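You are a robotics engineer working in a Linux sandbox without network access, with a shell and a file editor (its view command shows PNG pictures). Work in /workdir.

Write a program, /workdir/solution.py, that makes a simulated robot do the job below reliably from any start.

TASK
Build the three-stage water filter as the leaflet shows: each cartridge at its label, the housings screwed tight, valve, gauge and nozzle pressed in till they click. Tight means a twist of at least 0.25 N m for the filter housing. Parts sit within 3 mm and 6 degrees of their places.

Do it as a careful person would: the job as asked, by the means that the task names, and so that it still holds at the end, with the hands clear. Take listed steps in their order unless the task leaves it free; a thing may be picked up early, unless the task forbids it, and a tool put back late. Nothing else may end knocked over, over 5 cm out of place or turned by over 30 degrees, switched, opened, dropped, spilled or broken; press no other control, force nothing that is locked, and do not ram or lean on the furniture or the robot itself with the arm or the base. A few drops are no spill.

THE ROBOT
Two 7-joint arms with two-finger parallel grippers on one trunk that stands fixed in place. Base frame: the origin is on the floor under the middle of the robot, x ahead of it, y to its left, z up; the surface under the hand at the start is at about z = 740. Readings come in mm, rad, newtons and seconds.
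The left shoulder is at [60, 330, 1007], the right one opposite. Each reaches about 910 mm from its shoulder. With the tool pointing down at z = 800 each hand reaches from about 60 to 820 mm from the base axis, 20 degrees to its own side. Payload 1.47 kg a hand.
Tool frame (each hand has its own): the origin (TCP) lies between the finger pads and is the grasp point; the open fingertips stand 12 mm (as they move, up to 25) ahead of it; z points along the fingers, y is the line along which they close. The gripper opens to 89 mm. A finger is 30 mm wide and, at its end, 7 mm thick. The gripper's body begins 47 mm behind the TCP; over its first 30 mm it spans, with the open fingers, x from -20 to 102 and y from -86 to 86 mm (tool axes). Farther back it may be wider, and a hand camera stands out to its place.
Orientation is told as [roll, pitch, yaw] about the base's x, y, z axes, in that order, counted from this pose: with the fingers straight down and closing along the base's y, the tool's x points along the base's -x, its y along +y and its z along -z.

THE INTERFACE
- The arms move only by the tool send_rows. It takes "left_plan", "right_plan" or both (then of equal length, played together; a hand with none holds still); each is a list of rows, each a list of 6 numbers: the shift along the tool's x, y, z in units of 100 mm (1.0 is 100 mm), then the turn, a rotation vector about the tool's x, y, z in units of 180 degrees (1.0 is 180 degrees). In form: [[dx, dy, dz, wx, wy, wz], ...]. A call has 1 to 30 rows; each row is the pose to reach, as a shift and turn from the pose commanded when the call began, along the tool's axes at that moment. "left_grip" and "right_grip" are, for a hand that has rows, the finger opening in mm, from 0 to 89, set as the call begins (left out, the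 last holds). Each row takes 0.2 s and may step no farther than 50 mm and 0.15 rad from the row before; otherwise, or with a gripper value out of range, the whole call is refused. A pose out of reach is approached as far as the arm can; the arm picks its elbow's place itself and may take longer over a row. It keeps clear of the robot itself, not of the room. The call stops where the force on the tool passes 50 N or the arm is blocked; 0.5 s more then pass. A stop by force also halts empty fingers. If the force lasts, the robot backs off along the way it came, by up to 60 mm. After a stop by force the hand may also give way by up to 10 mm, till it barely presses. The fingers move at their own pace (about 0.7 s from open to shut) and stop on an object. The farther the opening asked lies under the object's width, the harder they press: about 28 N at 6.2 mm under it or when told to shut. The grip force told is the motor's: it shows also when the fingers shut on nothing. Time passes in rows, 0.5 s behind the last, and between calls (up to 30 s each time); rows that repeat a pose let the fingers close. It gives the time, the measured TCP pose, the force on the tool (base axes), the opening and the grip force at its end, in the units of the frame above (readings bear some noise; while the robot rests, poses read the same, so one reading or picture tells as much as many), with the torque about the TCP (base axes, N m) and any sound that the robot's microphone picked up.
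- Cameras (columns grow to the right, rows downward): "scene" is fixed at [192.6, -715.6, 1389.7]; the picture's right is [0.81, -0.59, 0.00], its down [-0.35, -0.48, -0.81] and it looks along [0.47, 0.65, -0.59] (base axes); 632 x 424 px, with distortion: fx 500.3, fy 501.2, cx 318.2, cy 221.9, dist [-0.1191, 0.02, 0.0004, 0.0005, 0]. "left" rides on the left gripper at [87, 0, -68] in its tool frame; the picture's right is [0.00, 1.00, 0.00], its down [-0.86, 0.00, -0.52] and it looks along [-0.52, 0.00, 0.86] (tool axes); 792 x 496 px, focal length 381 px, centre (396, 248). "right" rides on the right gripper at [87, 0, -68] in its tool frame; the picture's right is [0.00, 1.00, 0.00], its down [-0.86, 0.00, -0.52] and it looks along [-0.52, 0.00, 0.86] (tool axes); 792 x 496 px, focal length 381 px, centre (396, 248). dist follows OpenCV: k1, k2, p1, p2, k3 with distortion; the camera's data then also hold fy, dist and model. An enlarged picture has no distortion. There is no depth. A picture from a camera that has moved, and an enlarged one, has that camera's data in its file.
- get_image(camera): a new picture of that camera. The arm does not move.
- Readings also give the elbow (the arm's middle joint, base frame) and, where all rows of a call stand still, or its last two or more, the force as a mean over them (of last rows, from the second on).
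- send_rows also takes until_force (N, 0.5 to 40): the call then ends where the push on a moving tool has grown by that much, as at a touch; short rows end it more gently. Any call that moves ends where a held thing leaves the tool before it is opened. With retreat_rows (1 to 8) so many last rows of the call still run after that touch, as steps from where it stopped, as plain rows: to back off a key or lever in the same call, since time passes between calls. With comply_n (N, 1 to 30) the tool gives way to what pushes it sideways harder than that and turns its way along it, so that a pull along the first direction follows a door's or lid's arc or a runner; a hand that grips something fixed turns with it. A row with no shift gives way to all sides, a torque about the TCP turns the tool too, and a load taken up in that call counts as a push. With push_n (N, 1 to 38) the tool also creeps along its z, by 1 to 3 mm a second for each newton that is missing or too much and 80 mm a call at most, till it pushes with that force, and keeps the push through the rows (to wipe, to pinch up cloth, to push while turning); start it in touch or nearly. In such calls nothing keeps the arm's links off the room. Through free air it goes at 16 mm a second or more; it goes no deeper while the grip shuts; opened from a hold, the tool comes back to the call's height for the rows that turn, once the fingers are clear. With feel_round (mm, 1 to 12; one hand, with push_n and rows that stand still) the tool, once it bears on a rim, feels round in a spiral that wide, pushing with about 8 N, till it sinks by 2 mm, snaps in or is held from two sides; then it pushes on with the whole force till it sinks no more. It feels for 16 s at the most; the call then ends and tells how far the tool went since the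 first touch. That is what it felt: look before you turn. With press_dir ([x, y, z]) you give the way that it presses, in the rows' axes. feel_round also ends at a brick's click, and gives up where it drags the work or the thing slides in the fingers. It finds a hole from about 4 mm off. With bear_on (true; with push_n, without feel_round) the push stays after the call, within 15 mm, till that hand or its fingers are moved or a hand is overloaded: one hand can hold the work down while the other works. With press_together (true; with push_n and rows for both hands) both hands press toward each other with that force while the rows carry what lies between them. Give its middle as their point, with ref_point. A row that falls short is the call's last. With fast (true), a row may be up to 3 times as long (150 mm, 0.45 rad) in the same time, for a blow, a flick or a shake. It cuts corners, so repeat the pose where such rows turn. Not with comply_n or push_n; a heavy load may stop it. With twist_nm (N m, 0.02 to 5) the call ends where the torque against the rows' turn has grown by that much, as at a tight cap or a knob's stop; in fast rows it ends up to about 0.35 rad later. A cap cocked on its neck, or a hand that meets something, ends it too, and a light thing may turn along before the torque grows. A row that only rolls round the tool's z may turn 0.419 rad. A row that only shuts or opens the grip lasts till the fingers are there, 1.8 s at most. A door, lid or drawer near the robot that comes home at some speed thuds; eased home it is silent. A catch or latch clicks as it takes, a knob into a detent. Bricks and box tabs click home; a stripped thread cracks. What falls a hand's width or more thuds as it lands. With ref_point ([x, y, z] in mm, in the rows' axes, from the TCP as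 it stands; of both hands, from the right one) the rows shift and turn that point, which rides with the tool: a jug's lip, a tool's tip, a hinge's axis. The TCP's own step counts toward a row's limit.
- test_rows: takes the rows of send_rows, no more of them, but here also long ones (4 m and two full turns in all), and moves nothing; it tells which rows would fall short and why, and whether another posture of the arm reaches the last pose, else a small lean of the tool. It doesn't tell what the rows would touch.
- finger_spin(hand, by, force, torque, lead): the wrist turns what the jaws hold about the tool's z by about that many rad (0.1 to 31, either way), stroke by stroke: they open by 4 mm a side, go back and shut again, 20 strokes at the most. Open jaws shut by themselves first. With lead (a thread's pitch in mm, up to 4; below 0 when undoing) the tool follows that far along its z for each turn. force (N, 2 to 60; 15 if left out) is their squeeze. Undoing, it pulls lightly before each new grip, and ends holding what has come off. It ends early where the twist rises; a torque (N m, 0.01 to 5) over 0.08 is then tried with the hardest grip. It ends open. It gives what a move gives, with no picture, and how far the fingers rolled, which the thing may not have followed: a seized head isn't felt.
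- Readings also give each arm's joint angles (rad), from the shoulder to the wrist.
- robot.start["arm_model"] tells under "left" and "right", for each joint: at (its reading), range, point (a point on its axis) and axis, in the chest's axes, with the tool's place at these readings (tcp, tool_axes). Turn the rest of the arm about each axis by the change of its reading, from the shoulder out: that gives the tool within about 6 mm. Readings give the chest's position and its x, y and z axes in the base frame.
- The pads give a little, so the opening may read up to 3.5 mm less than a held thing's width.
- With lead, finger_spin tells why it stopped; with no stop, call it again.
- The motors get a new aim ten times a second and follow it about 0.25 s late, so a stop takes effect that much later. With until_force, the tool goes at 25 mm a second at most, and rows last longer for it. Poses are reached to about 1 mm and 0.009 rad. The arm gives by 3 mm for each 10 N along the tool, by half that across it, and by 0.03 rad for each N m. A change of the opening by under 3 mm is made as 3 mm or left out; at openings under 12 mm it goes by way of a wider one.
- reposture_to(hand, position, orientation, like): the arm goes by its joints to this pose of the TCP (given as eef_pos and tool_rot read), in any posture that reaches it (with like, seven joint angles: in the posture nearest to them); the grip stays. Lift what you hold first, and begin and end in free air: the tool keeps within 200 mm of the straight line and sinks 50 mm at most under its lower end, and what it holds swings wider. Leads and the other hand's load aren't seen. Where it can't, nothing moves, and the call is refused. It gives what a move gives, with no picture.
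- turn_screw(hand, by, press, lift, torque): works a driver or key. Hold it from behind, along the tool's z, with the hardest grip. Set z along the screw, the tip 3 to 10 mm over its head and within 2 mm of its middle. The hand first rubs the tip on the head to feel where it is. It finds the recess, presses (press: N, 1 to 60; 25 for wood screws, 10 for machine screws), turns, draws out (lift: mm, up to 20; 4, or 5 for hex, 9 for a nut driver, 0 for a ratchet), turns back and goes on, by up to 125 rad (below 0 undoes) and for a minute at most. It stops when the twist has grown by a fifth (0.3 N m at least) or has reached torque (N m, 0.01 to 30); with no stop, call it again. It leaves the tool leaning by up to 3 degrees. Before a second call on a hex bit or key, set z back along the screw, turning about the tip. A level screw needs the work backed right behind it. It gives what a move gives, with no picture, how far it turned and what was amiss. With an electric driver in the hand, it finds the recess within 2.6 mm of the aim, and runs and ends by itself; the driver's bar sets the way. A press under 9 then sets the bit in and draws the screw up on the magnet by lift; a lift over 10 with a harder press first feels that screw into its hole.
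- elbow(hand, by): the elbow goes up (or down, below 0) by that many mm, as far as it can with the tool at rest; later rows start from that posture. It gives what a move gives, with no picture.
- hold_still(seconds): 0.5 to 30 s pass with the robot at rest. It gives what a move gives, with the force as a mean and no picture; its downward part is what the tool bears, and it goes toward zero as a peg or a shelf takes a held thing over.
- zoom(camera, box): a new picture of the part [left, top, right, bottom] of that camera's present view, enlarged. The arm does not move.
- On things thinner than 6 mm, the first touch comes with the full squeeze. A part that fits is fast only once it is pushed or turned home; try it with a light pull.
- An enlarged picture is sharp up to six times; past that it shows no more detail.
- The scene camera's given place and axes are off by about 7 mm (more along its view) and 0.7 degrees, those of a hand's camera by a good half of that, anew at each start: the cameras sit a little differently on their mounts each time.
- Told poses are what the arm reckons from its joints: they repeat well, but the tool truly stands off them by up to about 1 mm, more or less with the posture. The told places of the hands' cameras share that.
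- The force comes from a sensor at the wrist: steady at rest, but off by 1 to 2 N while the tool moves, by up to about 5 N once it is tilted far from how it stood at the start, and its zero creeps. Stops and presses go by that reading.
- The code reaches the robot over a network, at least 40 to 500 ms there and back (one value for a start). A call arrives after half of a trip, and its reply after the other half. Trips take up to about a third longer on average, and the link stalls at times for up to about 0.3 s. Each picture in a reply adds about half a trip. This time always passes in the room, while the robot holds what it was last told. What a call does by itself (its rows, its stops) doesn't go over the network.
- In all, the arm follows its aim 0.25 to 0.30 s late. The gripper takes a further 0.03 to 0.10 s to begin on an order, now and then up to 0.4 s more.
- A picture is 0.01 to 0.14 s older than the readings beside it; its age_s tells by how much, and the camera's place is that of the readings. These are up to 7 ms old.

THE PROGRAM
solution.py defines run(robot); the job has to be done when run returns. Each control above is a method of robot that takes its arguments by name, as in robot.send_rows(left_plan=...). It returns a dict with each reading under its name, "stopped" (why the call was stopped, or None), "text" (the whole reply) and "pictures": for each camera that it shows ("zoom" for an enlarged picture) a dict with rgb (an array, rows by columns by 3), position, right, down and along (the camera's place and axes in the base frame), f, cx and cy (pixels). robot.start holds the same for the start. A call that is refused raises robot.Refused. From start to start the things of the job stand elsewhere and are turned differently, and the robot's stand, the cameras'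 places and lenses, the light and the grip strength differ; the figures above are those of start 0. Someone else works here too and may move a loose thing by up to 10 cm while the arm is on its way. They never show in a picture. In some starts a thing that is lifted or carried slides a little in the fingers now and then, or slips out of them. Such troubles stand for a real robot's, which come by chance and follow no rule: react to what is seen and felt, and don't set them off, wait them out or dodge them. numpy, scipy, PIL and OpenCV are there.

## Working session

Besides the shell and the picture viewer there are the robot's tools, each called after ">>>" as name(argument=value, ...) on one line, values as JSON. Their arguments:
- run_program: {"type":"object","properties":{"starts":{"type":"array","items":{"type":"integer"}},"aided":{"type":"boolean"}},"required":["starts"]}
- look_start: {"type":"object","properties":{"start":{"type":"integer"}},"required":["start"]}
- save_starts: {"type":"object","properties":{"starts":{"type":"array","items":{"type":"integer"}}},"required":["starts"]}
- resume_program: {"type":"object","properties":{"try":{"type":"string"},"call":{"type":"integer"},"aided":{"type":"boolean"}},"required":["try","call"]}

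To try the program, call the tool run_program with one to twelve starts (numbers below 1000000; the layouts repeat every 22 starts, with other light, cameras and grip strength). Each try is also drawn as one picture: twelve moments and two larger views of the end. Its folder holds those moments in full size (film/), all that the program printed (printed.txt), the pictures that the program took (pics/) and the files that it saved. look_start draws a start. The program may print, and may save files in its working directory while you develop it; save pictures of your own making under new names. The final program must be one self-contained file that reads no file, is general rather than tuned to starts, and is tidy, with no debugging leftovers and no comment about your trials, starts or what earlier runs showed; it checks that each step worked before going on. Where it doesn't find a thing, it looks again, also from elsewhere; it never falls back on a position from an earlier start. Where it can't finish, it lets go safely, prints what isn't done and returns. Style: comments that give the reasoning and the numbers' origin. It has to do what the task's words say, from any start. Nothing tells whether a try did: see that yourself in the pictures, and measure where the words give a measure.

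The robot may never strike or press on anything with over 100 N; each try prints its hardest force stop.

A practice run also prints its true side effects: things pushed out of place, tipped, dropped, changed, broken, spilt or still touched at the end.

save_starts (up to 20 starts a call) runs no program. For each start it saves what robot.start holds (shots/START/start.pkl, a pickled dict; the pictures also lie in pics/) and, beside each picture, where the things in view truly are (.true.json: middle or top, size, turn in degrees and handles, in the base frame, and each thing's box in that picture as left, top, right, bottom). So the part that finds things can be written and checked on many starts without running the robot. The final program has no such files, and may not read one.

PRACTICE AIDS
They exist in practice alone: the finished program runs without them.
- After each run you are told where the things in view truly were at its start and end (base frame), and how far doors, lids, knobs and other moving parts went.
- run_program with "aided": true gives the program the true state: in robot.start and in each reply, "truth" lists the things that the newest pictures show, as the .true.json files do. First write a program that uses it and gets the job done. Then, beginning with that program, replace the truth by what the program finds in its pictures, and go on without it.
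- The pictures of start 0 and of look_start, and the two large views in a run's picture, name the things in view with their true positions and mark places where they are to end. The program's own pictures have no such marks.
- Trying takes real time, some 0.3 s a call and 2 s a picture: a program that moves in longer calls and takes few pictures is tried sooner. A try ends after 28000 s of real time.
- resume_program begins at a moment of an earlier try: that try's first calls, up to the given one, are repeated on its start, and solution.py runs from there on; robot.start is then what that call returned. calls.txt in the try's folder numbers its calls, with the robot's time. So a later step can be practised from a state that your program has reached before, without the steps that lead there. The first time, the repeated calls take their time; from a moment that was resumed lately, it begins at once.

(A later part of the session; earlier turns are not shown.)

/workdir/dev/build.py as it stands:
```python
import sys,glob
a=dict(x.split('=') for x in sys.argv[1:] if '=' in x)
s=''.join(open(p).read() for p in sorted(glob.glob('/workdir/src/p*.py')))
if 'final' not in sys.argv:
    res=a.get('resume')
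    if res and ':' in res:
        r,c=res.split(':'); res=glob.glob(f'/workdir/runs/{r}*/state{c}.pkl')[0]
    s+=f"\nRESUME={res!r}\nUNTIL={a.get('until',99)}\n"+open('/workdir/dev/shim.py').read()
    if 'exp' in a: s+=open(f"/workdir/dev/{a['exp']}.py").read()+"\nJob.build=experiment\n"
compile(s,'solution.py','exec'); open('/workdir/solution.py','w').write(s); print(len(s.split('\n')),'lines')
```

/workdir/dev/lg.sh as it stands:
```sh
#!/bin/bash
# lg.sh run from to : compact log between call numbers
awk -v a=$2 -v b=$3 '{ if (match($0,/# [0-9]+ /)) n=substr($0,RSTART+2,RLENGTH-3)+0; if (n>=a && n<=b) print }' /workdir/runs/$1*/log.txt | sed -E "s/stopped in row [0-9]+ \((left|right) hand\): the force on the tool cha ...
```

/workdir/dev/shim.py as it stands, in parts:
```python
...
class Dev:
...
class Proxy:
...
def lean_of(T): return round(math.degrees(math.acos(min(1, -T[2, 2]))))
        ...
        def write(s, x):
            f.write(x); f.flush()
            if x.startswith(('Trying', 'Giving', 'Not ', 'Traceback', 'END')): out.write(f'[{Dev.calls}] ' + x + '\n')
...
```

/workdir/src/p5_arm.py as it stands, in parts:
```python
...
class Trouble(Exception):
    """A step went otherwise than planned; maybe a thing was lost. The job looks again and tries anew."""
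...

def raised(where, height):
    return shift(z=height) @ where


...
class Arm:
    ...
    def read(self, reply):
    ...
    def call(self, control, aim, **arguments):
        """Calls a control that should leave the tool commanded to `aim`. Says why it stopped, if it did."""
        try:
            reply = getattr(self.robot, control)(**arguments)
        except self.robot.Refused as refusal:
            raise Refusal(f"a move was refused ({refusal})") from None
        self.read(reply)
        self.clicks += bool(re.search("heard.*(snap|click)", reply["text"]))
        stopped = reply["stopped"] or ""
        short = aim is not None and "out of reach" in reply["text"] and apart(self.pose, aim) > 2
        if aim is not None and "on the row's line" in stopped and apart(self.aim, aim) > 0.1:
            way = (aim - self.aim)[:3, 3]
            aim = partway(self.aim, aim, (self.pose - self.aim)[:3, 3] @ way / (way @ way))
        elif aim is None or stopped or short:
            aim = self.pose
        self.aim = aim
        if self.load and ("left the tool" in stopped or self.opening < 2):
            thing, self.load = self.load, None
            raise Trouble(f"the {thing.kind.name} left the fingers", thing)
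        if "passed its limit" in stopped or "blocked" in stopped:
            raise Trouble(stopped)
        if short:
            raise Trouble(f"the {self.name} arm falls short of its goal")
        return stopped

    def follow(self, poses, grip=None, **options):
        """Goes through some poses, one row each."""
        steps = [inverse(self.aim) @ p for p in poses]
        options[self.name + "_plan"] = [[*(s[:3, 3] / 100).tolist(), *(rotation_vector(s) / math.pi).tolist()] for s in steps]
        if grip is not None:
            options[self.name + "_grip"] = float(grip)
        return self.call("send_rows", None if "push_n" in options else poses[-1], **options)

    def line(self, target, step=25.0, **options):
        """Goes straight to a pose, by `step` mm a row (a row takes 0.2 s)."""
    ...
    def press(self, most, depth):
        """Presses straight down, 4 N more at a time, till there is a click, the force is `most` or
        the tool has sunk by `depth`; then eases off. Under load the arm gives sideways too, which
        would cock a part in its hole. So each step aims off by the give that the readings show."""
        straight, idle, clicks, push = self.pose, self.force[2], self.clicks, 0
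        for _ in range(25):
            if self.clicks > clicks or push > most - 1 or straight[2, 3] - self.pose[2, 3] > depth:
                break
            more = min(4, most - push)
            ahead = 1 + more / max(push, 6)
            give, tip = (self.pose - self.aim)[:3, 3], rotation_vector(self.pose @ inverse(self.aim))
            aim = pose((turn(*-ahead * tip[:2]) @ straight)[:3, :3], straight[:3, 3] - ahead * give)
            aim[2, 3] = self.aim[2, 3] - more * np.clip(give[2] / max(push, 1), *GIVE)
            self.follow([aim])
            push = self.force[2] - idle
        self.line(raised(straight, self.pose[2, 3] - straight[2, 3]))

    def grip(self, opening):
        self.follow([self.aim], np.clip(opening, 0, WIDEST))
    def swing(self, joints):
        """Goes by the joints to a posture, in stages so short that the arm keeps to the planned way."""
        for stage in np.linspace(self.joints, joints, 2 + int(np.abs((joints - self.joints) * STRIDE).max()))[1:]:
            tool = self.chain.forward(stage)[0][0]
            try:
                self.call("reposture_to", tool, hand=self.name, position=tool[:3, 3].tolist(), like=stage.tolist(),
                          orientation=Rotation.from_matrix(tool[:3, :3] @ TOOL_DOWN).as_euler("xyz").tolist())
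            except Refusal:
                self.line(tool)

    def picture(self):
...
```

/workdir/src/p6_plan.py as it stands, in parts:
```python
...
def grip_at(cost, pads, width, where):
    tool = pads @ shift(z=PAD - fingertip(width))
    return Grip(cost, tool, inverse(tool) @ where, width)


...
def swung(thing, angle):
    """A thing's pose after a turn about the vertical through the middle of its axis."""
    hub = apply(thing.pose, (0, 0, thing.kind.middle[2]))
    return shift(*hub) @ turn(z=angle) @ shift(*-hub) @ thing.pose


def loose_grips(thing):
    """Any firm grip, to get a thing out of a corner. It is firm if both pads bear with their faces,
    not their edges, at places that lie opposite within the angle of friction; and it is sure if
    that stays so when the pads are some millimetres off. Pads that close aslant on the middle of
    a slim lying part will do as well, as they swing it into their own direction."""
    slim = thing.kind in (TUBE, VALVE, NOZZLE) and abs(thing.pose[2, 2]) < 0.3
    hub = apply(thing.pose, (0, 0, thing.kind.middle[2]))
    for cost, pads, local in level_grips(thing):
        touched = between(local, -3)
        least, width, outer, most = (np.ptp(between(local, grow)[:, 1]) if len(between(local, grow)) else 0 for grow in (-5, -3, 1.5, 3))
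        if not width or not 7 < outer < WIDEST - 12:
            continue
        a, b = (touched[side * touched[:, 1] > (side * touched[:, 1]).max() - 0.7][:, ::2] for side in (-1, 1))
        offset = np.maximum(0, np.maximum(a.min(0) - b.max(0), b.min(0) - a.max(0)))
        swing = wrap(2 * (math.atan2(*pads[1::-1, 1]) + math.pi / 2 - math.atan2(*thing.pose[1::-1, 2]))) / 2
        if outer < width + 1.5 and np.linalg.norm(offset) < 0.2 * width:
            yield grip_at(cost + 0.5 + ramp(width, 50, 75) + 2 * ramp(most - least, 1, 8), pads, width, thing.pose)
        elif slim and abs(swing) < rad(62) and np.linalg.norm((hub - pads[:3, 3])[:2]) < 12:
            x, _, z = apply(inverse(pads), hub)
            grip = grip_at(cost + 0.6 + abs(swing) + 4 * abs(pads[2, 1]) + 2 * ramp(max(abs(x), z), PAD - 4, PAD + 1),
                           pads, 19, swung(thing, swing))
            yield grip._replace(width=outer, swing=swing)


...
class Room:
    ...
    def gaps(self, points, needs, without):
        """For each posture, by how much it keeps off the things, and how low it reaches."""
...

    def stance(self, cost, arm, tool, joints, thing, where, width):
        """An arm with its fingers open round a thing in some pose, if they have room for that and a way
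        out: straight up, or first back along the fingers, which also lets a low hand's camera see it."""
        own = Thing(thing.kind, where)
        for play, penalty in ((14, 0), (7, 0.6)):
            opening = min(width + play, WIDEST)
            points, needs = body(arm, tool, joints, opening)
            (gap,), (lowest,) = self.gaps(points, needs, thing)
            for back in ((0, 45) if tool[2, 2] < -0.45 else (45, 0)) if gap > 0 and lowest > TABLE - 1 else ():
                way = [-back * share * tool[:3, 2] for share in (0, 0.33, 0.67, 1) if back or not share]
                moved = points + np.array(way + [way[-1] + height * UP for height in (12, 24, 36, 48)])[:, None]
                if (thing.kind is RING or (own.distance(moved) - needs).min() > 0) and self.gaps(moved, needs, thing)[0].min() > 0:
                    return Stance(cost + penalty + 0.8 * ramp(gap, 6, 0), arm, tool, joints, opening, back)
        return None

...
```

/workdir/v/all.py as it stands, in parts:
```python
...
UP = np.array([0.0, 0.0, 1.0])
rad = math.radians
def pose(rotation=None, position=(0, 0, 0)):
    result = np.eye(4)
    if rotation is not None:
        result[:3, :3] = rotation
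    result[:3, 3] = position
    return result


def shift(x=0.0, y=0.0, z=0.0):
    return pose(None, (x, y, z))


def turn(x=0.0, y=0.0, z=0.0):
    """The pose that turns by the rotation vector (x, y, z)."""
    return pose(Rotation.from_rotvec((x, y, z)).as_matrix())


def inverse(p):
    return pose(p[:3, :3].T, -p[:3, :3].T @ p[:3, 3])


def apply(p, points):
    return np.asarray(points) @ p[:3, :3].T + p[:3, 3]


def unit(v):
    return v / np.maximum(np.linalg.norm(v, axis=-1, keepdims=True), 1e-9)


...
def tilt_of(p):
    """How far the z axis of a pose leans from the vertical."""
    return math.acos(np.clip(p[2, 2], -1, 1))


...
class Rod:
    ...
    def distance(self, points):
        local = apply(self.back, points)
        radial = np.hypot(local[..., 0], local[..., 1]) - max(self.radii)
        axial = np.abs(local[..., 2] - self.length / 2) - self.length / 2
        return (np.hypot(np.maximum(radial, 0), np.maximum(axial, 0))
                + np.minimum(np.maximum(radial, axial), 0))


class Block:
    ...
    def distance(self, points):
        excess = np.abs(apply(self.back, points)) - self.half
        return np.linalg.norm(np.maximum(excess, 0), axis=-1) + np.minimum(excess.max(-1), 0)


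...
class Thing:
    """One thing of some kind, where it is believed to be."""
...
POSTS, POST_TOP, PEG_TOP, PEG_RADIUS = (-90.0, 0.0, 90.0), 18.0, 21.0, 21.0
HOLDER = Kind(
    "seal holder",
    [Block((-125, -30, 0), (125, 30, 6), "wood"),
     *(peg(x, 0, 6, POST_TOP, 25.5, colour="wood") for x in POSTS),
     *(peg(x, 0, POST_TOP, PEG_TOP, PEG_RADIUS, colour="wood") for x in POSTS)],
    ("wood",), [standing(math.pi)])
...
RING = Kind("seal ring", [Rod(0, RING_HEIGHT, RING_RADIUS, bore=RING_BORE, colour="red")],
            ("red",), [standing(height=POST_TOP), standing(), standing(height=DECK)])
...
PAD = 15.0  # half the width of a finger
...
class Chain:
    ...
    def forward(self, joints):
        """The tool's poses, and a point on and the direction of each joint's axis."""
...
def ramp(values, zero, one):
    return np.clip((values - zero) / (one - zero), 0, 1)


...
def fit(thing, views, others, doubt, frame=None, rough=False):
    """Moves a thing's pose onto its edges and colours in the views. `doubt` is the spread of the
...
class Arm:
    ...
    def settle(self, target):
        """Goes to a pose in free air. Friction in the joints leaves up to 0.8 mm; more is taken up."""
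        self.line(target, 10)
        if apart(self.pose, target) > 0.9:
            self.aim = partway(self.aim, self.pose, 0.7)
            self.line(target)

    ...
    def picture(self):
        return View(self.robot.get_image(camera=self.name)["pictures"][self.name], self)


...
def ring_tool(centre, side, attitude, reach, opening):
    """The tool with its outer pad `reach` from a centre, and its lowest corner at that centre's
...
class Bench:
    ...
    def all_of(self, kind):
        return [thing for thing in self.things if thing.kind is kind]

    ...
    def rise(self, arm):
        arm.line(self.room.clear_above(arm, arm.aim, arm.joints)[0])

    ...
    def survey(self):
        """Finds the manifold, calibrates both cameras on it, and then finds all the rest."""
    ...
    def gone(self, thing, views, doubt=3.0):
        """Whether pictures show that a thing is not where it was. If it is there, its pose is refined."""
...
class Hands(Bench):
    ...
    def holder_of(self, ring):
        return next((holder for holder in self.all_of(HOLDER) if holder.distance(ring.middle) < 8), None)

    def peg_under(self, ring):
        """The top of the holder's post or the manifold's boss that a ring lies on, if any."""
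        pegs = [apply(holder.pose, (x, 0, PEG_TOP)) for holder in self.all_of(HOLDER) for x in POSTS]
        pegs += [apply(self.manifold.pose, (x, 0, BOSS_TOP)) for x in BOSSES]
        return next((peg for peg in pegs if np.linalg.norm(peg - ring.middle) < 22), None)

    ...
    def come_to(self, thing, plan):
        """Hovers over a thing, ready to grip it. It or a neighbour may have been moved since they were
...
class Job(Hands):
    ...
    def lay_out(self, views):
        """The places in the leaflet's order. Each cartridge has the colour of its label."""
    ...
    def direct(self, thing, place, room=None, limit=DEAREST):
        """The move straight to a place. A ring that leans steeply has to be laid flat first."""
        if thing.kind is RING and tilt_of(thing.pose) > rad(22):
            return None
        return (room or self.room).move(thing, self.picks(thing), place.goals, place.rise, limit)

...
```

```bash
cd /workdir && for r in 018_start44 019_start0 020_start0 020_start44 021_start0 021_start66 022_start0 022_start66; do echo == $r; cut -c1-170 runs/${r}/printed.txt | head -24; done; cat dev/x1.py; grep -h "< cock" runs/03[2-9]*/log.txt runs/04[01]*/log.txt | cut -c1-100
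```

```text
== 018_start44
0 (25, 778.5, 50) (778.9, 56.1) (826.0, 25.2, 0.1, -0.1) LOST [ 0. -0.] 0
1 (25, 779.3, 50) (779.0, 56.1) (826.9, 24.5, 0.1, -0.2) LOST [ 0. 13.] 28
2 (25, 778.5, 8) (778.5, 56.1) (797.6, 24.5, 0.1, -0.5) LOST [  4. -11.] 24
3 (25, 777.7, 50) (777.9, 56.1) (826.0, 24.5, 0.1, 0.0) LOST [1. 1.] 0
6 (25, 779.3, 20) (778.9, 56.1) (818.0, 24.8, 0.0, -0.3) LOST [ 0. -0.] 0
9 (25, 778.5, 8) (778.6, 56.1) (798.8, 25.2, 0.2, 0.0) LOST [-0.  2.] 0
12 (25, 778.5, 20) (779.2, 56.1) (810.6, 25.2, 0.1, 0.1) LOST [-2. -9.] 20
== 019_start0
above [400.2, -199.1, 879.9] F [0.1, 0.5, -0.5] w 61.9 0.1 [400.0, -200.0, 742.0] 0 
down [400.1, -200.2, 761.9] F [0.1, 0.5, -0.4] w 61.9 0.1 [400.0, -200.0, 742.0] 0 
table grip 53 [400.2, -200.0, 761.9] F [0.7, 0.9, 1.8] w 53.5 0.7 [400.0, -200.0, 742.0] 0 
table grip 48 [399.2, -200.0, 762.5] F [0.1, -0.5, 4.5] w 48.3 0.4 [400.0, -200.0, 742.0] 0 
table grip 43 [400.1, -199.8, 763.3] F [-0.2, -0.1, 5.3] w 43.0 1.0 [400.0, -200.0, 742.0] 0 
above [399.9, -199.8, 821.6] F [0.3, 0.5, -0.6] w 61.9 0.1 [400.0, -200.0, 742.0] 0 
wall down [399.4, -178.3, 764.7] F [0.4, 0.1, 0.1] w 22.0 0.1 [400.0, -200.0, 742.0] 0 
wall grip [399.4, -178.2, 764.7] F [0.3, 0.5, -0.4] w 9.1 17.8 [401.0, -201.0, 742.0] 0 
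up [399.6, -178.3, 777.0] F [0.3, 0.7, -0.8] w 9.1 17.5 [401.0, -201.0, 754.0] 0 
moved [399.5, -178.1, 837.4] F [0.3, 0.3, -0.7] w 9.1 17.7 [401.0, -201.0, 814.0] 0 
put [399.0, -177.8, 825.5] F [0.1, 0.3, -0.6] w 19.6 0.0 [401.0, -200.0, 742.0] 0 
wall down [401.8, -178.4, 765.4] F [0.5, 0.4, -0.5] w 22.4 0.1 [401.0, -200.0, 742.0] 0 
wall grip [401.8, -178.3, 765.6] F [0.3, 0.5, -0.5] w 8.8 27.3 [402.0, -201.0, 742.0] 0 
up [401.4, -178.3, 777.4] F [0.4, 0.4, -0.5] w 8.8 27.7 [402.0, -201.0, 754.0] 0 
moved [400.7, -178.4, 837.2] F [0.2, 0.3, -0.7] w 8.8 28.0 [402.0, -201.0, 814.0] 0 
put [401.1, -177.2, 827.0] F [0.4, 0.6, -0.3] w 19.9 0.2 [402.0, -200.0, 742.0] 0 
== 020_start0
0 (45, 776.8, 7) (781.0, 51.4, 13.6, -0.1) (785.5, 54.2, 26.8, 0.9) cocked [ 5. -0.] z 761.0 tilt 7 grip (786.5, 10.1, 28.2, 0.0) rel [-0.4 23.1 24.8] tilt 7 10.1 -> [1. 
1 (45, 777.8, 7) (783.6, 45.5, 0.7, -0.2) (784.9, 45.1, 0.7, 1.9) cocked [-1. -1.] z 760.0 tilt 0
2 (45, 776, 7) (781.8, 45.1, 0.0, -0.4) (785.2, 44.8, 0.0, -0.2) cocked [-1.  8.] z 761.0 tilt 12 grip (786.5, 10.1, 27.7, -0.5) rel [  0.2 -22.4  24.9] tilt 10 10.1 -> [
3 (45, 777, 9) (782.6, 49.3, 11.6, -0.7) (784.7, 45.8, 0.0, -0.6) cocked [ -0. -14.] z 758.0 tilt 27 grip (786.3, 10.1, 27.8, -0.2) rel [-0.3 21.3 28.5] tilt 27 10.1 -> [
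4 (47, 777, 7) (783.8, 47.2, 0.9, -0.1) (784.8, 46.9, 0.1, -0.5) cocked [ 3. -8.] z 823.0 tilt 19 grip (786.6, 44.4, 27.8, -0.3) rel [ 2.7  5.8 10.9] tilt 19 44.4 -> [-1.
5 (45, 777, 6) (781.1, 49.3, 15.3, -1.0) (785.4, 43.8, 1.2, 1.4) cocked [-3.  2.] z 761.0 tilt 5 grip (786.4, 43.8, 27.7, -0.3) rel [  0.3 -23.9  98. ] tilt 5 43.8
6 (45, 777, 7) (780.9, 44.8, 0.8, -0.4) (785.3, 44.8, 0.7, -0.5) cocked [  5. -11.] z 825.0 tilt 23 grip (786.0, 43.0, 28.3, -0.3) rel [2.3 4.8 9.3] tilt 23 43.0 -> [ 1. 
8 (45, 777, 7) (784.0, 44.1, 0.1, 0.0) (784.9, 44.1, 0.1, -0.1) cocked [-0.  7.] z 760.0 tilt 13 grip (786.7, 42.7, 27.8, -0.6) rel [  1.4 -22.4  98. ] tilt 13 43.0
== 020_start44
0 (45, 776.8, 7) (780.8, 45.2, 0.9, 0.9) (784.8, 44.9, 0.2, 2.1) cocked [-0. -2.] z 760.0 tilt 0
1 (45, 777.8, 7) (784.3, 44.9, 0.1, 0.1) (785.3, 44.9, 0.0, 0.1) cocked [-2.  7.] z 760.0 tilt 12 grip (785.9, 9.9, 28.2, -0.2) rel [  1.3 -23.4  24.3] tilt 11 9.9 -> [ 0
2 (45, 776, 7) (780.5, 45.6, 0.0, 0.1) (786.2, 45.6, 0.2, 2.7) cocked [-0.  2.] z 761.0 tilt 3 grip (786.3, 0.0, 22.4, 0.2) rel [  0.3 -23.5  98.3] tilt 0 0.0
3 (45, 777, 9) (785.6, 45.2, 0.1, 0.6) (785.5, 45.2, 0.0, 0.3) cocked [  1. -13.] z 759.0 tilt 30 grip (786.5, 10.5, 28.4, -0.1) rel [ 0.  19.3 27.3] tilt 28 10.5 -> [ 1.
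4 (47, 777, 7) (781.3, 46.9, 0.9, 0.5) (785.1, 46.9, 0.0, 0.4) cocked [  1. -11.] z 759.0 tilt 29 grip (785.6, 10.5, 27.6, 0.3) rel [ 0.5 20.5 25.3] tilt 24 10.5 -> [0. 3
5 (45, 777, 6) (782.5, 45.2, 0.9, 0.8) (784.7, 44.9, 0.1, 0.1) cocked [ 1. -1.] z 760.0 tilt 0
6 (45, 777, 7) (781.8, 45.2, 1.1, 0.4) (784.6, 44.5, 0.0, 0.2) cocked [  1. -12.] z 759.0 tilt 28 grip (785.6, 9.9, 28.0, 0.4) rel [ 0.7 20.  25.7] tilt 28 9.9 -> [0. 1. 
8 (45, 777, 7) (784.6, 44.9, 0.1, 0.9) (784.6, 44.9, 0.0, 0.3) cocked [  2. -11.] z 759.0 tilt 28 grip (786.3, 10.5, 28.0, 0.1) rel [ 0.  20.  26.4] tilt 28 10.5 -> [0. 0
== 021_start0
0 (45, 777.3, 7) (781.1, 44.8) (784.9, 44.8) cocked [89. 14.] z 760.0 tilt 0
1 (47, 777.3, 7) (783.3, 47.2) (785.2, 46.9) cocked [  1. -12.] z 759.0 tilt 31 grip (786.5, 10.5) rel [ 0.5 19.6 26.7] tilt 31 10.1 -> [-1.  0.  0.] 0
!! t 62.6 [684.2, -297.3, 781.7] F [0.4, 0.4, -0.1] T [-0.04, 0.03, 0.0] w 44.8 0.5 | stopped in row 1 (right hand): the force on the tool passed its limit at 50 ['stops 
2 (45, 777.3, 8) (782.0, 45.5) (785.5, 44.4) cocked [  0. -13.] z 758.0 tilt 28 grip (785.8, 10.1) rel [ 0.2 20.6 27.3] tilt 26 10.1 -> [ 0. -6.  0.] 0
Traceback (most recent call last):
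  File "solution.py", line 382, in run
    R.line(down(p[0],p[1],top,188),step=2); s2=g.state(); R.grip(76); R.by(z=50)
    ~~~~~~^^^^^^^^^^^^^^^^^^^^^^^^^^^^^^^^
  File "solution.py", line 309, in line
    return s.rows([P@shift(*d[:3,3]*i/n)@turn(*w*i/n) for i in range(1,n+1)]+[T]*hold,**kw)
           ~~~~~~^^^^^^^^^^^^^^^^^^^^^^^^^^^^^^^^^^^^^^^^^^^^^^^^^^^^^^^^^^^^^^^^^^^^^^^^^^
  File "solution.py", line 337, in rows
    r=old(*a,**k)
  File "solution.py", line 306, in rows
    s.bot.last=s.bot.r.send_rows(**a,**kw); return s.bot.last
               ~~~~~~~~~~~~~~~~~^^^^^^^^^^
== 021_start66
0 (45, 777.3, 7) (781.2, 45.6) (786.4, 45.2) cocked [-0.  3.] z 761.0 tilt 7 grip (785.8, 9.7) rel [  1.3 -22.1  23.9] tilt 6 9.7 -> [-1. -0.  0.] 0
1 (47, 777.3, 7) (782.7, 46.8) (785.2, 46.8) cocked [-56.   3.] z 758.0 tilt 159 grip (786.8, 9.2) rel [-3.2 22.8 27.8] tilt 160 9.2 -> [-1. -1.  0.] 180
2 (45, 777.3, 8) (782.7, 43.5) (784.1, 44.0) cocked [0. 2.] z 760.0 tilt 0
3 (45, 777.3, 9) (784.0, 44.8) (784.4, 44.8) cocked [88. 14.] z 760.0 tilt 180 grip (786.3, 0.0) rel [ 1.5 24.2 98. ] tilt 180 0.0
4 (47, 777.3, 8) (783.1, 45.6) (784.7, 48.0) cocked [  2. -11.] z 759.0 tilt 152 grip (786.1, 0.0) rel [  0.1 -20.3  98.7] tilt 152 0.0
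5 (45, 777.3, 6) (783.6, 45.2) (785.3, 45.2) cocked [  1. -12.] z 759.0 tilt 29 grip (786.6, 9.9) rel [ 1.3 20.9 28.3] tilt 27 9.9 -> [-1. -0.  0.] 0
8 (45, 777.3, 7) (781.6, 45.2) (784.5, 44.4) cocked [  0. -16.] z 757.0 tilt 27 grip (786.3, 9.7) rel [ 0.2 21.4 28.2] tilt 27 9.7 -> [0. 0. 0.] 0
== 022_start0
0 ('roll', 53, 10, 6) (779.8, 55.6, 10.4, 0.1) cocked [ 2. -8.] z 760.0 tilt 13 holder [0. 1.] rel [ 0.5 22.5 25.7] tilt 12 10.5
1 ('push',) (777.7, 80.1, 0.0, -0.4) cocked [ 1. -5.] z 761.0 tilt 8 holder [ 0. -3.] rel [-0.1 23.  25.4] tilt 7 10.1
2 ('roll', 53, 14, 7) (781.9, 50.0, 0.2, -0.4) cocked [-1.  0.] z 760.0 tilt 0 holder [1. 0.]
3 ('push',) (777.2, 80.1, 0.0, -0.8) cocked [-0. -5.] z 761.0 tilt 7 holder [ 0. -3.] rel [ 1.8 22.6 24.3] tilt 6 9.1
4 ('roll', 53.5, 10, 7) (781.1, 55.6, 6.9, -0.7) cocked [ 1. -7.] z 761.0 tilt 10 holder [0. 0.] rel [ 0.2 22.8 24.1] tilt 8 10.5
5 ('push',) (777.5, 80.1, 0.1, -0.6) cocked [ 1. -5.] z 761.0 tilt 7 holder [ 0. -4.] rel [ 0.9 23.6 24.2] tilt 6 10.1
6 ('roll', 52.5, 12, 6) (781.2, 54.2, 5.3, -0.6) cocked [ 1. -6.] z 761.0 tilt 9 holder [1. 0.] rel [ 1.3 23.7 24.4] tilt 8 10.1
7 ('push',) (777.4, 80.1, 0.0, -0.7) cocked [ 2. -5.] z 761.0 tilt 8 holder [ 0. -3.] rel [ 1.1 23.1 23.9] tilt 4 9.1
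8 ('roll', 53, 8, 6) (780.1, 52.1, 0.3, 0.5) cocked [-1. -7.] z 761.0 tilt 11 holder [-1.  0.] rel [ 1.2 22.6 25. ] tilt 10 10.5
9 ('push',) (776.2, 80.1, 0.1, -0.2) cocked [ 1. -3.] z 761.0 tilt 2 holder [ 0. -5.]
10 ('roll', 53, 12, 8) (781.2, 55.6, 5.9, -0.7) cocked [ 1. -5.] z 761.0 tilt 8 holder [ 0. -1.] rel [ 0.3 23.  24.7] tilt 6 10.1
11 ('push',) (778.0, 80.1, 0.0, -0.2) cocked [-1. -4.] z 761.0 tilt 7 holder [ 0. -3.] rel [ 1.3 22.9 24.4] tilt 6 9.4
== 022_start66
0 ('roll', 53, 10, 6) (780.4, 55.2, 4.0, -0.3) cocked [ 1. -6.] z 761.0 tilt 8 holder [0. 1.] rel [ 0.9 23.4 23.1] tilt 6 10.4
1 ('push',) (777.1, 79.9, 0.4, 0.0) cocked [ 1. -5.] z 761.0 tilt 8 holder [ 0. -4.] rel [ 0.3 24.2 24.3] tilt 6 9.9
2 ('roll', 53, 14, 7) (782.4, 52.8, 0.0, -0.2) cocked [-0. -3.] z 761.0 tilt 6 holder [0. 0.] rel [ 0.9 23.6 24.1] tilt 5 9.2
3 ('push',) (777.6, 79.7, 0.0, -0.3) cocked [ 1. -5.] z 761.0 tilt 8 holder [ 0. -4.] rel [ 1.1 23.4 24.4] tilt 7 9.9
4 ('roll', 53.5, 10, 7) (781.0, 53.2, 0.0, 0.1) cocked [-1. -1.] z 760.0 tilt 0 holder [0. 0.]
5 ('push',) (776.6, 79.9, 0.0, -0.2) cocked [ 1. -4.] z 761.0 tilt 5 holder [ 0. -4.] rel [ 1.1 24.1 24.4] tilt 5 9.9
6 ('roll', 52.5, 12, 6) (781.7, 52.8, 0.2, -0.5) cocked [-1. -1.] z 760.0 tilt 0 holder [0. 0.]
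7 ('push',) (777.7, 79.7, 0.0, -0.1) cocked [ 1. -5.] z 761.0 tilt 8 holder [ 1. -4.] rel [ 0.9 24.1 24.3] tilt 5 9.9
8 ('roll', 53, 8, 6) (780.1, 55.2, 5.4, -0.2) cocked [ 0. -6.] z 761.0 tilt 9 holder [0. 0.] rel [ 0.6 23.6 24.4] tilt 8 9.2
9 ('push',) (777.0, 79.9, 0.0, -0.2) cocked [ 1. -4.] z 761.0 tilt 7 holder [ 1. -4.] rel [ 1.1 23.9 22.6] tilt 6 9.2
10 ('roll', 53, 12, 8) (781.7, 52.8, 0.0, -0.1) cocked [ 1. -3.] z 761.0 tilt 5 holder [-1.  1.] rel [ 1.1 23.5 22.8] tilt 4 9.9
11 ('push',) (777.5, 79.7, 0.1, -0.1) cocked [ 1. -3.] z 761.0 tilt 3 holder [ 1. -6.]
def servo(arm, most, straight=None):
    straight=arm.pose if straight is None else straight; idle=arm.force; c=arm.clicks; push=0
    for i in range(24):
        if arm.clicks>c or push>most: break
        more=min(4,most+1.5-push); k=1+more/max(push,6)
        give=arm.pose[:3,3]-arm.aim[:3,3]; tip=rotation_vector(arm.pose@inverse(arm.aim))
        a=turn(*-k*tip*(1,1,0))@pose(straight[:3,:3]); a[:3,3]=straight[:3,3]-k*give
        a[2,3]=arm.aim[2,3]-more*np.clip(give[2]/max(push,1),0.3,0.7)
        arm.follow([a]); push=arm.force[2]-idle[2]
        print('press',i,arm.pose[:3,3]-straight[:3,3],'rot',1000*rotation_vector(arm.pose@inverse(straight)),'F',arm.force-idle,'give',arm.pose[:3,3]-arm.aim[:3,3],arm.clicks>c)
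    arm.line(shift(*straight[:2,3],arm.pose[2,3])@pose(straight[:3,:3]))
    return arm.clicks>c
Z=[]
def tr(k): print('TRUTH',Dev.truth.get(k.name))
def experiment(s):
  try:
    for place in s.places[12:]:
        kind=place.kind
        def lower(arm,height,way):
            Job.lower(arm,height,way); arm.picture(); tr(kind)
            arm.follow([raised(arm.aim,1)]); servo(arm,14); arm.picture(); tr(kind); s.inhand=arm.load.pose
        s.lower=lower; s.see_in_place=lambda *a:None
        arm=s.fetch(place); s.insert(arm,place); tr(kind); v=place.thing
        v.pose=shift(*place.frame[:2,3],Dev.truth[kind.name][0]['foot_top_z'][0])@upright(s.inhand)
        tips,w,spins={VALVE:(55,12,ROUND),NOZZLE:(49,8,ROUND[::12]),GAUGE:(47,22,ROUND)}[kind]
        move=s.from_above(v,tips,w,spins); arm=move.pick.arm
        s.hover(move.pick,45); arm.picture()
        if kind is GAUGE: arm.grip(22)
        s.reach_in(move.pick)
        if kind is not GAUGE: s.close_on(arm,v,move.grip.held,4,16)
        servo(arm,44); s.withdraw(move.pick); arm.picture(); tr(kind); v.pose=shift(*place.frame[:2,3],772)@upright(v.pose)
        spot=v.middle
        tools=[viewpoint(spot,yaw,lean)@CAMERA@shift(z=-150)@inverse(CAMERA) for lean in (-35,-20,0,31) for yaw in range(180,540,15)]
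        joints,good=arm.chain.solve(tools); good&=s.room.clearance(arm,tools,joints)[0]>12
        good&=np.array([apply(t,probe(89)[0])[:,2].min()>760 for t in tools])
        tools=[t for t,g in zip(tools,good) if g]; chosen=[]
        while tools and len(chosen)<4: chosen.append(max(tools,key=lambda tool:min((apart(tool@CAMERA,o@CAMERA) for o in chosen),default=0)))
        for t in chosen:
            arm.grip(89); s.go(arm,t); arm.picture()
            z=arm.robot._r.zoom(camera=arm.name,box=[396-160,248-100,396+160,248+100])['pictures']['zoom']
            Z.append((kind.name,len(Dev.pics)-1,z))
  finally: pickle.dump(Z,open('zooms.pkl','wb'))
  raise KeyboardInterrupt
  < cock off [-1.6  6.8 -0.1] err [-0.1  1.  -0.1] tilt 4/5 yaw 0/-81.0
  < cock off [-0.  -5.  -0.6] err [ 0.5  0.5 -0.6] tilt 7/7 yaw 0/-81.0
  < cock off [-0.  -3.9 -0.4] err [ 0.5  0.4 -0.4] tilt 5/6 yaw 0/-81.0
  < cock off [-1.6  6.8 -0.1] err [ 0.1  0.9 -0.1] tilt 3/4 yaw 0/-82.0
  < cock off [-1.2  6.6 -0.7] err [ 0.3  0.7 -0.7] tilt 8/9 yaw 0/-84.0
  < cock off [ 0.1 -4.6 -0.4] err [ 0.2  1.1 -0.4] tilt 6/7 yaw 0/-85.0
  < cock off [ 0.5 -4.  -0.4] err [ 0.3  0.7 -0.4] tilt 6/7 yaw 0/-84.0
  < cock off [-0.1 -0.1 -1.1] err [ 0.9  0.  -0.1] tilt 1/0 yaw 0/-88.0
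  < cock off [-0.4 -7.6  0.9] err [-5.4 24.1 -5.1] tilt 4/90 yaw 0/-178.0
  < cock off [ 2.6 -0.9 -0.8] err [-16.7  21.8 -12.8] tilt 7/90 yaw 0/-117.0
  < cock off [ 7.  -4.4  1.2] err [0.8 5.8 3.2] tilt 6/23 yaw 0/-153.0
  < cock off [ 1.3 -1.  -0.4] err [-8.1 22.8  4.6] tilt 7/30 yaw 0/-155.0
  < cock off [-0.6 -2.1  0.6] err [-4.9 20.7  6.6] tilt 4/29 yaw -0/-147.0
  < cock off [-0.2 -2.3  0.8] err [-3.3 18.8  5.8] tilt 4/30 yaw -0/-148.0
  < cock off [ 0.6 -1.8  0.4] err [-2.7 25.8  6.4] tilt 4/28 yaw -0/-157.0
  < cock off [-0.6 -2.2  0.7] err [-3.8 25.8  6.7] tilt 4/28 yaw -0/-157.0
  < cock off [ 0.2 -2.1  0.1] err [-2.9 24.6  6.1] tilt 4/28 yaw 0/-157.0
  < cock off [-0.3 -5.8 -0.4] err [ 0.7  0.3 -0.4] tilt 7/8 yaw -0/-92.0
  < cock off [-0.4  5.8 -0.9] err [-0.2 -0.1 -0.9] tilt 7/8 yaw 0/-89.0
  < cock off [ 0.1 -3.2 -0.2] err [ 0.1 -0.4 -0.2] tilt 5/5 yaw -0/-90.0
  < cock off [-0.2 -2.7 -0.1] err [ 1.   0.1 -0.1] tilt 4/4 yaw 0/-89.0
  < cock off [ 0.3 -2.4 -0. ] err [-0.1  0.3 -0. ] tilt 4/4 yaw 0/-101.0
  < cock off [-2.6 -5.2 -0.5] err [ 0.3  0.2 -0.5] tilt 7/8 yaw -0/-101.0
  < cock off [ 0.3 -5.2 -0.6] err [ 0.9  1.1 -0.6] tilt 7/8 yaw 0/-87.0
  < cock off [-0.4 -3.7 -0.5] err [ 1.   1.2 -0.5] tilt 5/6 yaw 0/-88.0
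  < cock off [-0.8 -5.5 -0.3] err [ 0.3  0.5 -0.3] tilt 7/8 yaw -0/-91.0
  < cock off [-0.3  5.2 -0.7] err [ 0.6 -0.4 -0.7] tilt 7/8 yaw 0/-90.0
  < cock off [ 5.4 -1.4 -1. ] err [ 0.8 -0.4 -1. ] tilt 7/8 yaw 0/-90.0
  < cock off [-0.1 -2.6 -0.2] err [ 1.  -0.3 -0.2] tilt 4/4 yaw 0/-88.0
  < cock off [-0.8 -4.4 -0.6] err [ 0.1  0.1 -0.6] tilt 6/7 yaw -0/-91.0
```

```bash
cd /workdir && dev/lg.sh 042_start1 700 775 xxxx; grep -c REFUSED runs/04*/log.txt; grep -h REFUSED runs/0[34]*/log.txt | cut -c1-150 | sed -E 's/.*# [0-9]+ //' | sort | uniq -c
```

```text
 # 700 picture 117 right pictures_from
 < inspect foot 777.1 err [ 0.3 1.4 -0.1] tilt 3/3 yaw 93/-177.0
 # 701 1666s R repo [ 577. -255.3 1102.1] F [-0.6 -0.2 0.5] w 88.8 
 # 702 1668s R repo [ 249.4 -480. 1129.8] F [-0.2 0.4 0. ] w 88.8 
 # 703 1669s L send 1 {g: 26.0} [ 250.3 480.4 1129.8] F [-0.4 0.6 0. ] w 25.9 
 # 704 1671s L repo [ 470. 432.5 1065.4] F [-0.3 0.7 0.3] w 25.9 
 # 705 1673s L repo [616.6 241.9 901.9] F [-0.5 0.7 0. ] w 25.9 
 # 706 1678s L send 18 {u: 5} [616.9 240.7 856.9] F [-0.4 0.6 -0.1] w 25.9 
 # 707 1680s L send 1 {g: 0.0} [616.8 240.6 857.1] F [-0.8 0.2 0.3] w 11.5 
 # 708 1683s L send 13 [613.2 238.9 857.8] F [-1.4 0.2 3.2] w 11.5 
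 > press
 # 709 1684s L send 1 [613.6 239. 857.8] F [-2.6 0.6 7.1] w 11.5 
 # 710 1685s L send 1 [614.2 238.7 857.8] F [-2.1 0.8 10.7] w 11.5 
 # 711 1686s L send 1 [613.4 239.1 857.3] F [-0.9 1.9 13.8] w 11.5 
 # 712 1686s L send 1 [613. 239. 857.] F [ 0.6 2. 15.9] w 11.5 
 # 713 1687s L send 1 [613.1 238.2 856.5] F [ 0.5 2.6 20.4] w 11.5 
 # 714 1688s L send 1 [612.6 238.2 856.1] F [ 0.8 1.4 23.3] w 11.5 
 # 715 1689s L send 1 [612.8 237.7 855.6] F [-0.1 1.1 27.8] w 11.5 
 # 716 1691s L send 1 [611.9 237.2 851.5] F [0.1 0. 0. ] w 11.5 stopped in row 1 (left hand): the force on the tool passed its limit at 50 N (the readings are from after the stop)
Trying again, as stopped in row 1 (left hand): the force on the tool passed its limit at 50 N (the readings are from after the stop)
> recover
 # 717 1692s L send 1 {g: 25.5} [611.8 237.3 851.3] F [-0.6 0.7 0. ] w 25.6 
 # 718 1693s L send 2 [612.1 237.9 896.6] F [-0.4 0.7 -0.1] w 25.6 
 # 719 1696s L repo [611.8 137.1 980.1] F [-0.6 0.6 -0.1] w 25.6 
 # 720 1697s L send 1 {g: 89.0} [611.8 137.2 980.5] F [-0.4 0.6 -0.1] w 88.8 
 # 721 picture 118 left pictures_from
 # 722 1700s L repo [609.4 237.3 999.1] F [-0.9 0.3 -0.3] w 88.8 
 # 723 1702s L repo [512.2 236.9 980.7] F [-1.5 0. 0. ] w 88.8 
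 # 724 picture 119 left pictures_from
 # 725 1704s L repo [ 673.6 293.8 1020.6] F [-0.7 0.5 -0.5] w 88.8 
 # 726 1706s L repo [711.9 236.9 980.4] F [-0.5 0.6 0. ] w 88.8 
 # 727 picture 120 left pictures_from
 # 728 1709s L repo [611.7 337.4 980.4] F [-0.5 0.6 0. ] w 88.8 
 # 729 picture 121 left pictures_from
 > take_stock
 < take_stock missing []
> seat inlet valve
 > inspect inlet valve
 # 730 1712s L repo [553.4 204.2 929.5] F [-0.8 0.4 -0.7] Tz -0.05 w 88.8 
 # 731 picture 122 left pictures_from
 # 732 1715s L repo [641. 253.9 943.8] F [-0.4 0.4 0.3] w 88.8 
 # 733 picture 123 left pictures_from
 # 734 1718s L repo [596.3 267.2 944.3] F [-0.7 0.7 0.4] w 88.8 
 # 735 picture 124 left pictures_from
 < inspect foot 773.1 err [1. 0.5 1. ] tilt 1/0 yaw -179/-90.0
== 13 pressure gauge call 735 t 1718 cpu 155
> take pressure gauge
 > come_to pressure gauge
 # 736 1724s L send 1 {g: 51.98} [596.4 267.2 944.2] F [-0.5 0.6 0.1] w 52.0 
 # 737 1728s L repo [718.8 108.1 934.2] F [-0.8 0.6 0. ] w 52.0 
 # 738 1731s L repo [741. -96.9 905.1] F [-1.4 0.4 -0.1] w 52.0 
 # 739 1732s L send 2 [741.6 -97.5 859.5] F [-1.1 0.5 -0.1] w 52.0 
 # 740 picture 125 left come_to
 gone? pressure gauge False moved 2.5 err [ 2.7 -0.8 0. ] tilt 0/0 yaw 0/-7.0
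 < come_to left lean 30/30 cost 1.1 w 38 s 0 o 52 back 0/0 err [ 2.7 -0.8 0. ] tilt 0/0 yaw 0/-7.0
 # 741 1734s L send 1 [741.4 -99.9 860.4] F [-1.1 0.4 0.1] w 52.0 
 # 742 1740s L send 28 {u: 5} [741.3 -99.8 790.3] F [-1. 0.3 0. ] w 52.0 
 # 743 1742s L send 1 {g: 0.0} [741.3 -99.7 790.4] F [-1.2 0.3 0. ] w 37.6 
 # 744 1744s L send 10 {u: 14} [741.6 -99.9 820.6] F [-1.2 0.3 -0.6] w 37.6 
> insert pressure gauge
 # 745 1746s L send 4 [741.1 -99.7 910. ] F [-1.2 0.3 -0.7] w 37.6 
 # 746 reposture_to REFUSED it found no way there; nothing moved
 # 747 1751s L send 19 [737.8 112. 909.7] F [-0.7 0.5 -0.5] w 37.6 
 # 748 reposture_to REFUSED it found no way there; nothing moved
 # 749 1753s L send 18 [718. 148.8 911.7] F [-0.6 0.7 -0.1] w 37.6 ['left hand out of reach, approached as far as the arm can: row 6 (row 6: the arm is stretched; short by 7.0 mm and 0.122 rad)']
Trying again, as the left arm falls short of its goal.
> recover
 > set_down
 # 750 1755s L repo [ 443.9 -22. 1040.2] F [ 0.6 1. -0.6] Tz 0.05 w 37.6 
 # 751 1756s L repo [444.3 -22.2 920.2] F [ 0.4 1.3 -0.6] Tz 0.06 w 37.6 
 # 752 1758s L send 4 [443.6 -21.9 829.7] F [ 0.4 1.3 -0.7] Tz 0.06 w 37.6 
 # 753 1764s L send 30 {u: 3} [444.2 -22.1 794.6] F [ 0.6 0.9 -0.5] Tz 0.05 w 37.6 
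 # 754 1766s L send 10 {u: 3} [444.1 -22.3 790.2] F [0.4 1.3 0. ] Tz 0.06 w 37.6 TOUCH
 # 755 1768s L send 7 {u: 3} [444.1 -22.3 790.2] F [ 0.3 1.2 -0.1] Tz 0.06 w 37.6 TOUCH
 # 756 1768s L send 1 [444.1 -22.3 790.2] F [ 0.3 1.3 -0.1] Tz 0.06 w 37.6 
 # 757 1770s L send 1 {g: 52.6} [444.1 -22.3 790.2] F [ 0.5 1.1 -0.2] Tz 0.06 w 52.0 
 # 758 1772s L send 7 [444.2 -22. 861.3] F [ 0.6 1.1 -0.3] Tz 0.06 w 52.0 
 # 759 picture 126 left set_down
 # 760 1773s L send 1 {g: 66.0} [444.1 -21.9 860.9] F [ 0.5 1.2 -0.3] Tz 0.06 w 65.9 
 # 761 1774s L send 2 [444.1 -21.8 890.7] F [ 0.5 1.4 -0.3] Tz 0.07 w 65.9 
 # 762 1777s L repo [667.8 62.1 979.9] F [-0.9 0.3 -0.1] w 65.9 
 # 763 1778s L send 1 {g: 89.0} [667.9 61.9 980.6] F [-0.6 0.7 0. ] w 88.8 
 # 764 picture 127 left pictures_from
 # 765 1781s L repo [ 711.1 160.2 1003. ] F [-0.8 0.5 -0.4] Tz -0.05 w 88.8 
 # 766 1784s L repo [618.8 148.7 981.1] F [-1.4 0.3 -0.2] w 88.8 
 # 767 picture 128 left pictures_from
 # 768 1786s L repo [ 730.2 148.5 1000.4] F [-0.8 0.3 -0.1] w 88.8 
 # 769 picture 129 left pictures_from
 # 770 1789s L repo [718.2 249.7 980.3] F [-0.4 0.7 0. ] w 88.8 
 # 771 picture 130 left pictures_from
 > take_stock
 gone? leaflet False moved 1.7 err [ 0.9 -47.3 -1.5] tilt 0/0 yaw -90/-90.0
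 < take_stock missing []
> take pressure gauge
 > come_to pressure gauge
 # 772 1791s L send 1 {g: 51.98} [718.3 249.2 980.4] F [-0.6 0.7 -0.1] w 52.0 
 # 773 1793s L repo [613. 76.1 941.9] F [-0.7 0.9 0.2] w 52.0 
 # 774 1795s L repo [441.7 -19.5 891.3] F [-0.5 0.7 0. ] w 52.0 
 # 775 1797s L send 2 [440.8 -20.6 862.2] F [-0.6 0.6 0.1] w 52.0 
runs/040_start1/log.txt:0
runs/040_start2/log.txt:0
runs/041_start1/log.txt:0
runs/041_start2/log.txt:0
runs/042_start1/log.txt:4
runs/042_start2/log.txt:0
      5 reposture_to REFUSED it found no way there; nothing moved
```

```bash
cd /workdir && python3 - <<'EOF'
import re
def sub(path, a, b):
    s=open(path).read(); assert s.count(a)==1, (path, a, s.count(a)); open(path,'w').write(s.replace(a,b))
P5,P6,P7='src/p5_arm.py','src/p6_plan.py','src/p7_job.py'
# C
sub(P5,'''def raised(where, height):''','''class Overload(Trouble):
    """The robot has stopped at its limit of 50 N."""


def raised(where, height):''')
sub(P5,'''        if "passed its limit" in stopped or "blocked" in stopped:
            raise Trouble(stopped)
''','''        if "passed its limit" in stopped:
            raise Overload(f"the {self.name} hand has met something")
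        if "blocked" in stopped:
            raise Trouble(f"the {self.name} arm is blocked")
''')
sub(P5,'''            self.follow([aim])
            push =''','''            try:
                self.follow([aim])
            except Overload:  # when a catch lets go, the loaded arm springs ahead
                break
            push =''')
# D
sub(P5,'''            except Refusal:
                self.line(tool)
''','''            except Refusal:  # it wants more room than was planned; rows can trace the same way
                for step in self.chain.forward(np.linspace(self.joints, stage, 6)[1:])[0]:
                    self.line(step)
''')
# A
sub(P6,'''            x, _, z = apply(inverse(pads), hub)
            grip = grip_at(cost + 0.6 + abs(swing) + 4 * abs(pads[2, 1]) + 2 * ramp(max(abs(x), z), PAD - 4, PAD + 1),
                           pads, 19, swung(thing, swing))
''','''            x, y, z = apply(inverse(pads), hub)
            grip = grip_at(cost + 0.6 + abs(swing) + 4 * abs(pads[2, 1]) + 2 * ramp(max(abs(x), z), PAD - 4, PAD + 1),
                           pads, 19, shift(*-y * pads[:2, 1]) @ swung(thing, swing))
''')
sub(P6,'''    def stance(self, cost, arm, tool, joints, thing, where, width):
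        """An arm with its fingers open round a thing in some pose, if they have room for that and a way
        out: straight up, or first back along the fingers, which also lets a low hand's camera see it."""
        own = Thing(thing.kind, where)
''','''    def stance(self, cost, arm, tool, joints, thing, where, width):
        """An arm with its fingers open round a thing in some pose, if they have room for that and a way
        out: straight up, or first back along the fingers, which also lets a low hand's camera see it.
        What the arm holds already does fit its hand, whatever the models say."""
        own = Thing(thing.kind, where)
''')
sub(P6,'''                if (thing.kind is RING or (own.distance(moved) - needs).min() > 0) and self.gaps(moved, needs, thing)[0].min() > 0:
''','''                close = (own.distance(moved) - needs).min(1)
                loose = thing.kind is RING or close.min() > (min(0, close[0] - 1) if thing is arm.load else 0)
                if loose and self.gaps(moved, needs, thing)[0].min() > 0:
''')
EOF
grep -n "def ring_tool" -A 22 src/p6_plan.py | head -5; cat dev/x2.py
```

```text
134:def ring_tool(centre, side, attitude, reach, opening):
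135-    """The tool with its outer pad `reach` from a centre, and its lowest corner at that centre's
136-    height. A leaning finger meets the ring only with the part of its end that is near that corner."""
137-    slope = attitude[2, 0]
138-    corner = -math.copysign(PAD, slope)

def experiment(s):
    s.lay_out(s.survey())
    s.persist(s.prepare)
```

```bash
cd /workdir && cat > dev/x3.py <<'EOF'

def experiment(s):
    s.lay_out(s.survey())
    holder=s.all_of(HOLDER)[0]
    rings=sorted([r for r in s.all_of(RING) if s.holder_of(r)], key=lambda r:-np.linalg.norm(r.middle-holder.middle))[:2]
    def truth(ring):
        c=min(Dev.truth['seal ring'],key=lambda x:np.linalg.norm(np.array(x['centre'])-ring.middle)); h=Dev.truth['seal holder'][0]
        return c,h
    for ring in rings:
        place=s.places[0]
        move=s.come_to(ring,lambda:s.direct(ring,place)); stance=move.pick; arm=stance.arm
        side=unit((stance.tool[:3,:3]@(0,1,0))*(1,1,0)); side*=np.sign(side@(stance.tool[:3,3]-ring.middle))
        def finger(reach,height,roll=0,sd=side):
            peg=s.peg_under(ring); centre=peg+(height-PEG_TOP)*UP; tip=centre+reach*sd
            return shift(*tip)@turn(*rad(roll)*np.cross(UP,sd))@shift(*-tip)@ring_tool(centre,sd,pose(stance.tool[:3,:3]),reach,66)
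        def look(tag,guess):
            arm.line(finger(33,85),20); v=arm.picture(); s.gone(holder,[v],4)
            ring.pose=shift(*s.peg_under(ring)-guess*side-1.5*UP)@turn(*rad(guess)*np.cross(side,UP)); fit(ring,[v],s.things,(4,4,1,0.04,0.04,0))
            c,h=truth(ring)
            print(f"Not {tag}: seen off {(ring.middle-s.peg_under(ring))@side:.1f} tilt {math.degrees(tilt_of(ring.pose)):.0f} true tilt {c['tilt']} z {c['centre'][2]} holder {h['centre'][:2]} {h['yaw']}")
            return c['tilt']
        arm.grip(66)
        for roll,jam in ((20,0),(20,1),(0,0),(20,0),(20,1),(28,1),(12,1)):
            try:
                if jam:
                    arm.line(finger(36,40),20); arm.line(finger(36,13),8); arm.line(finger(25,13),3); arm.line(finger(33,13),5); look('jam',0)
                arm.line(finger(35,40,roll),20); arm.line(finger(35,13,roll),8); arm.settle(finger(34,13,roll))
                if roll:
                    arm.line(finger(25,13.5,roll),3); arm.follow([finger(r,h,roll) for r,h in ((24.6,15.3),(24.3,17),(24,19),(23,21),(21,22),(19,22.7))]); 
                    arm.line(finger(30,27,roll),3); arm.line(finger(33,45,roll),10)
                else:
                    arm.line(finger(27,12.5),3); arm.line(finger(20.5,21.8),1.9); arm.line(finger(20.5,50),12)
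                t=look(f'COCK roll {roll} jam {jam} lean {lean_of(stance.tool)}',4)
                if t>2:
                    arm.line(finger(43,40,0,-side),20); arm.line(finger(43,12,0,-side),8); arm.line(finger(27.5,12,0,-side),3); arm.line(finger(33,12,0,-side),5); arm.line(finger(33,40,0,-side),10)
                    if look('back',0)>2: break
            except Trouble as e: print('Not done',e); s.rise(arm)
        s.rise(arm)
    raise KeyboardInterrupt
EOF
python3 dev/build.py exp=x3
```

```text
2348 lines
```

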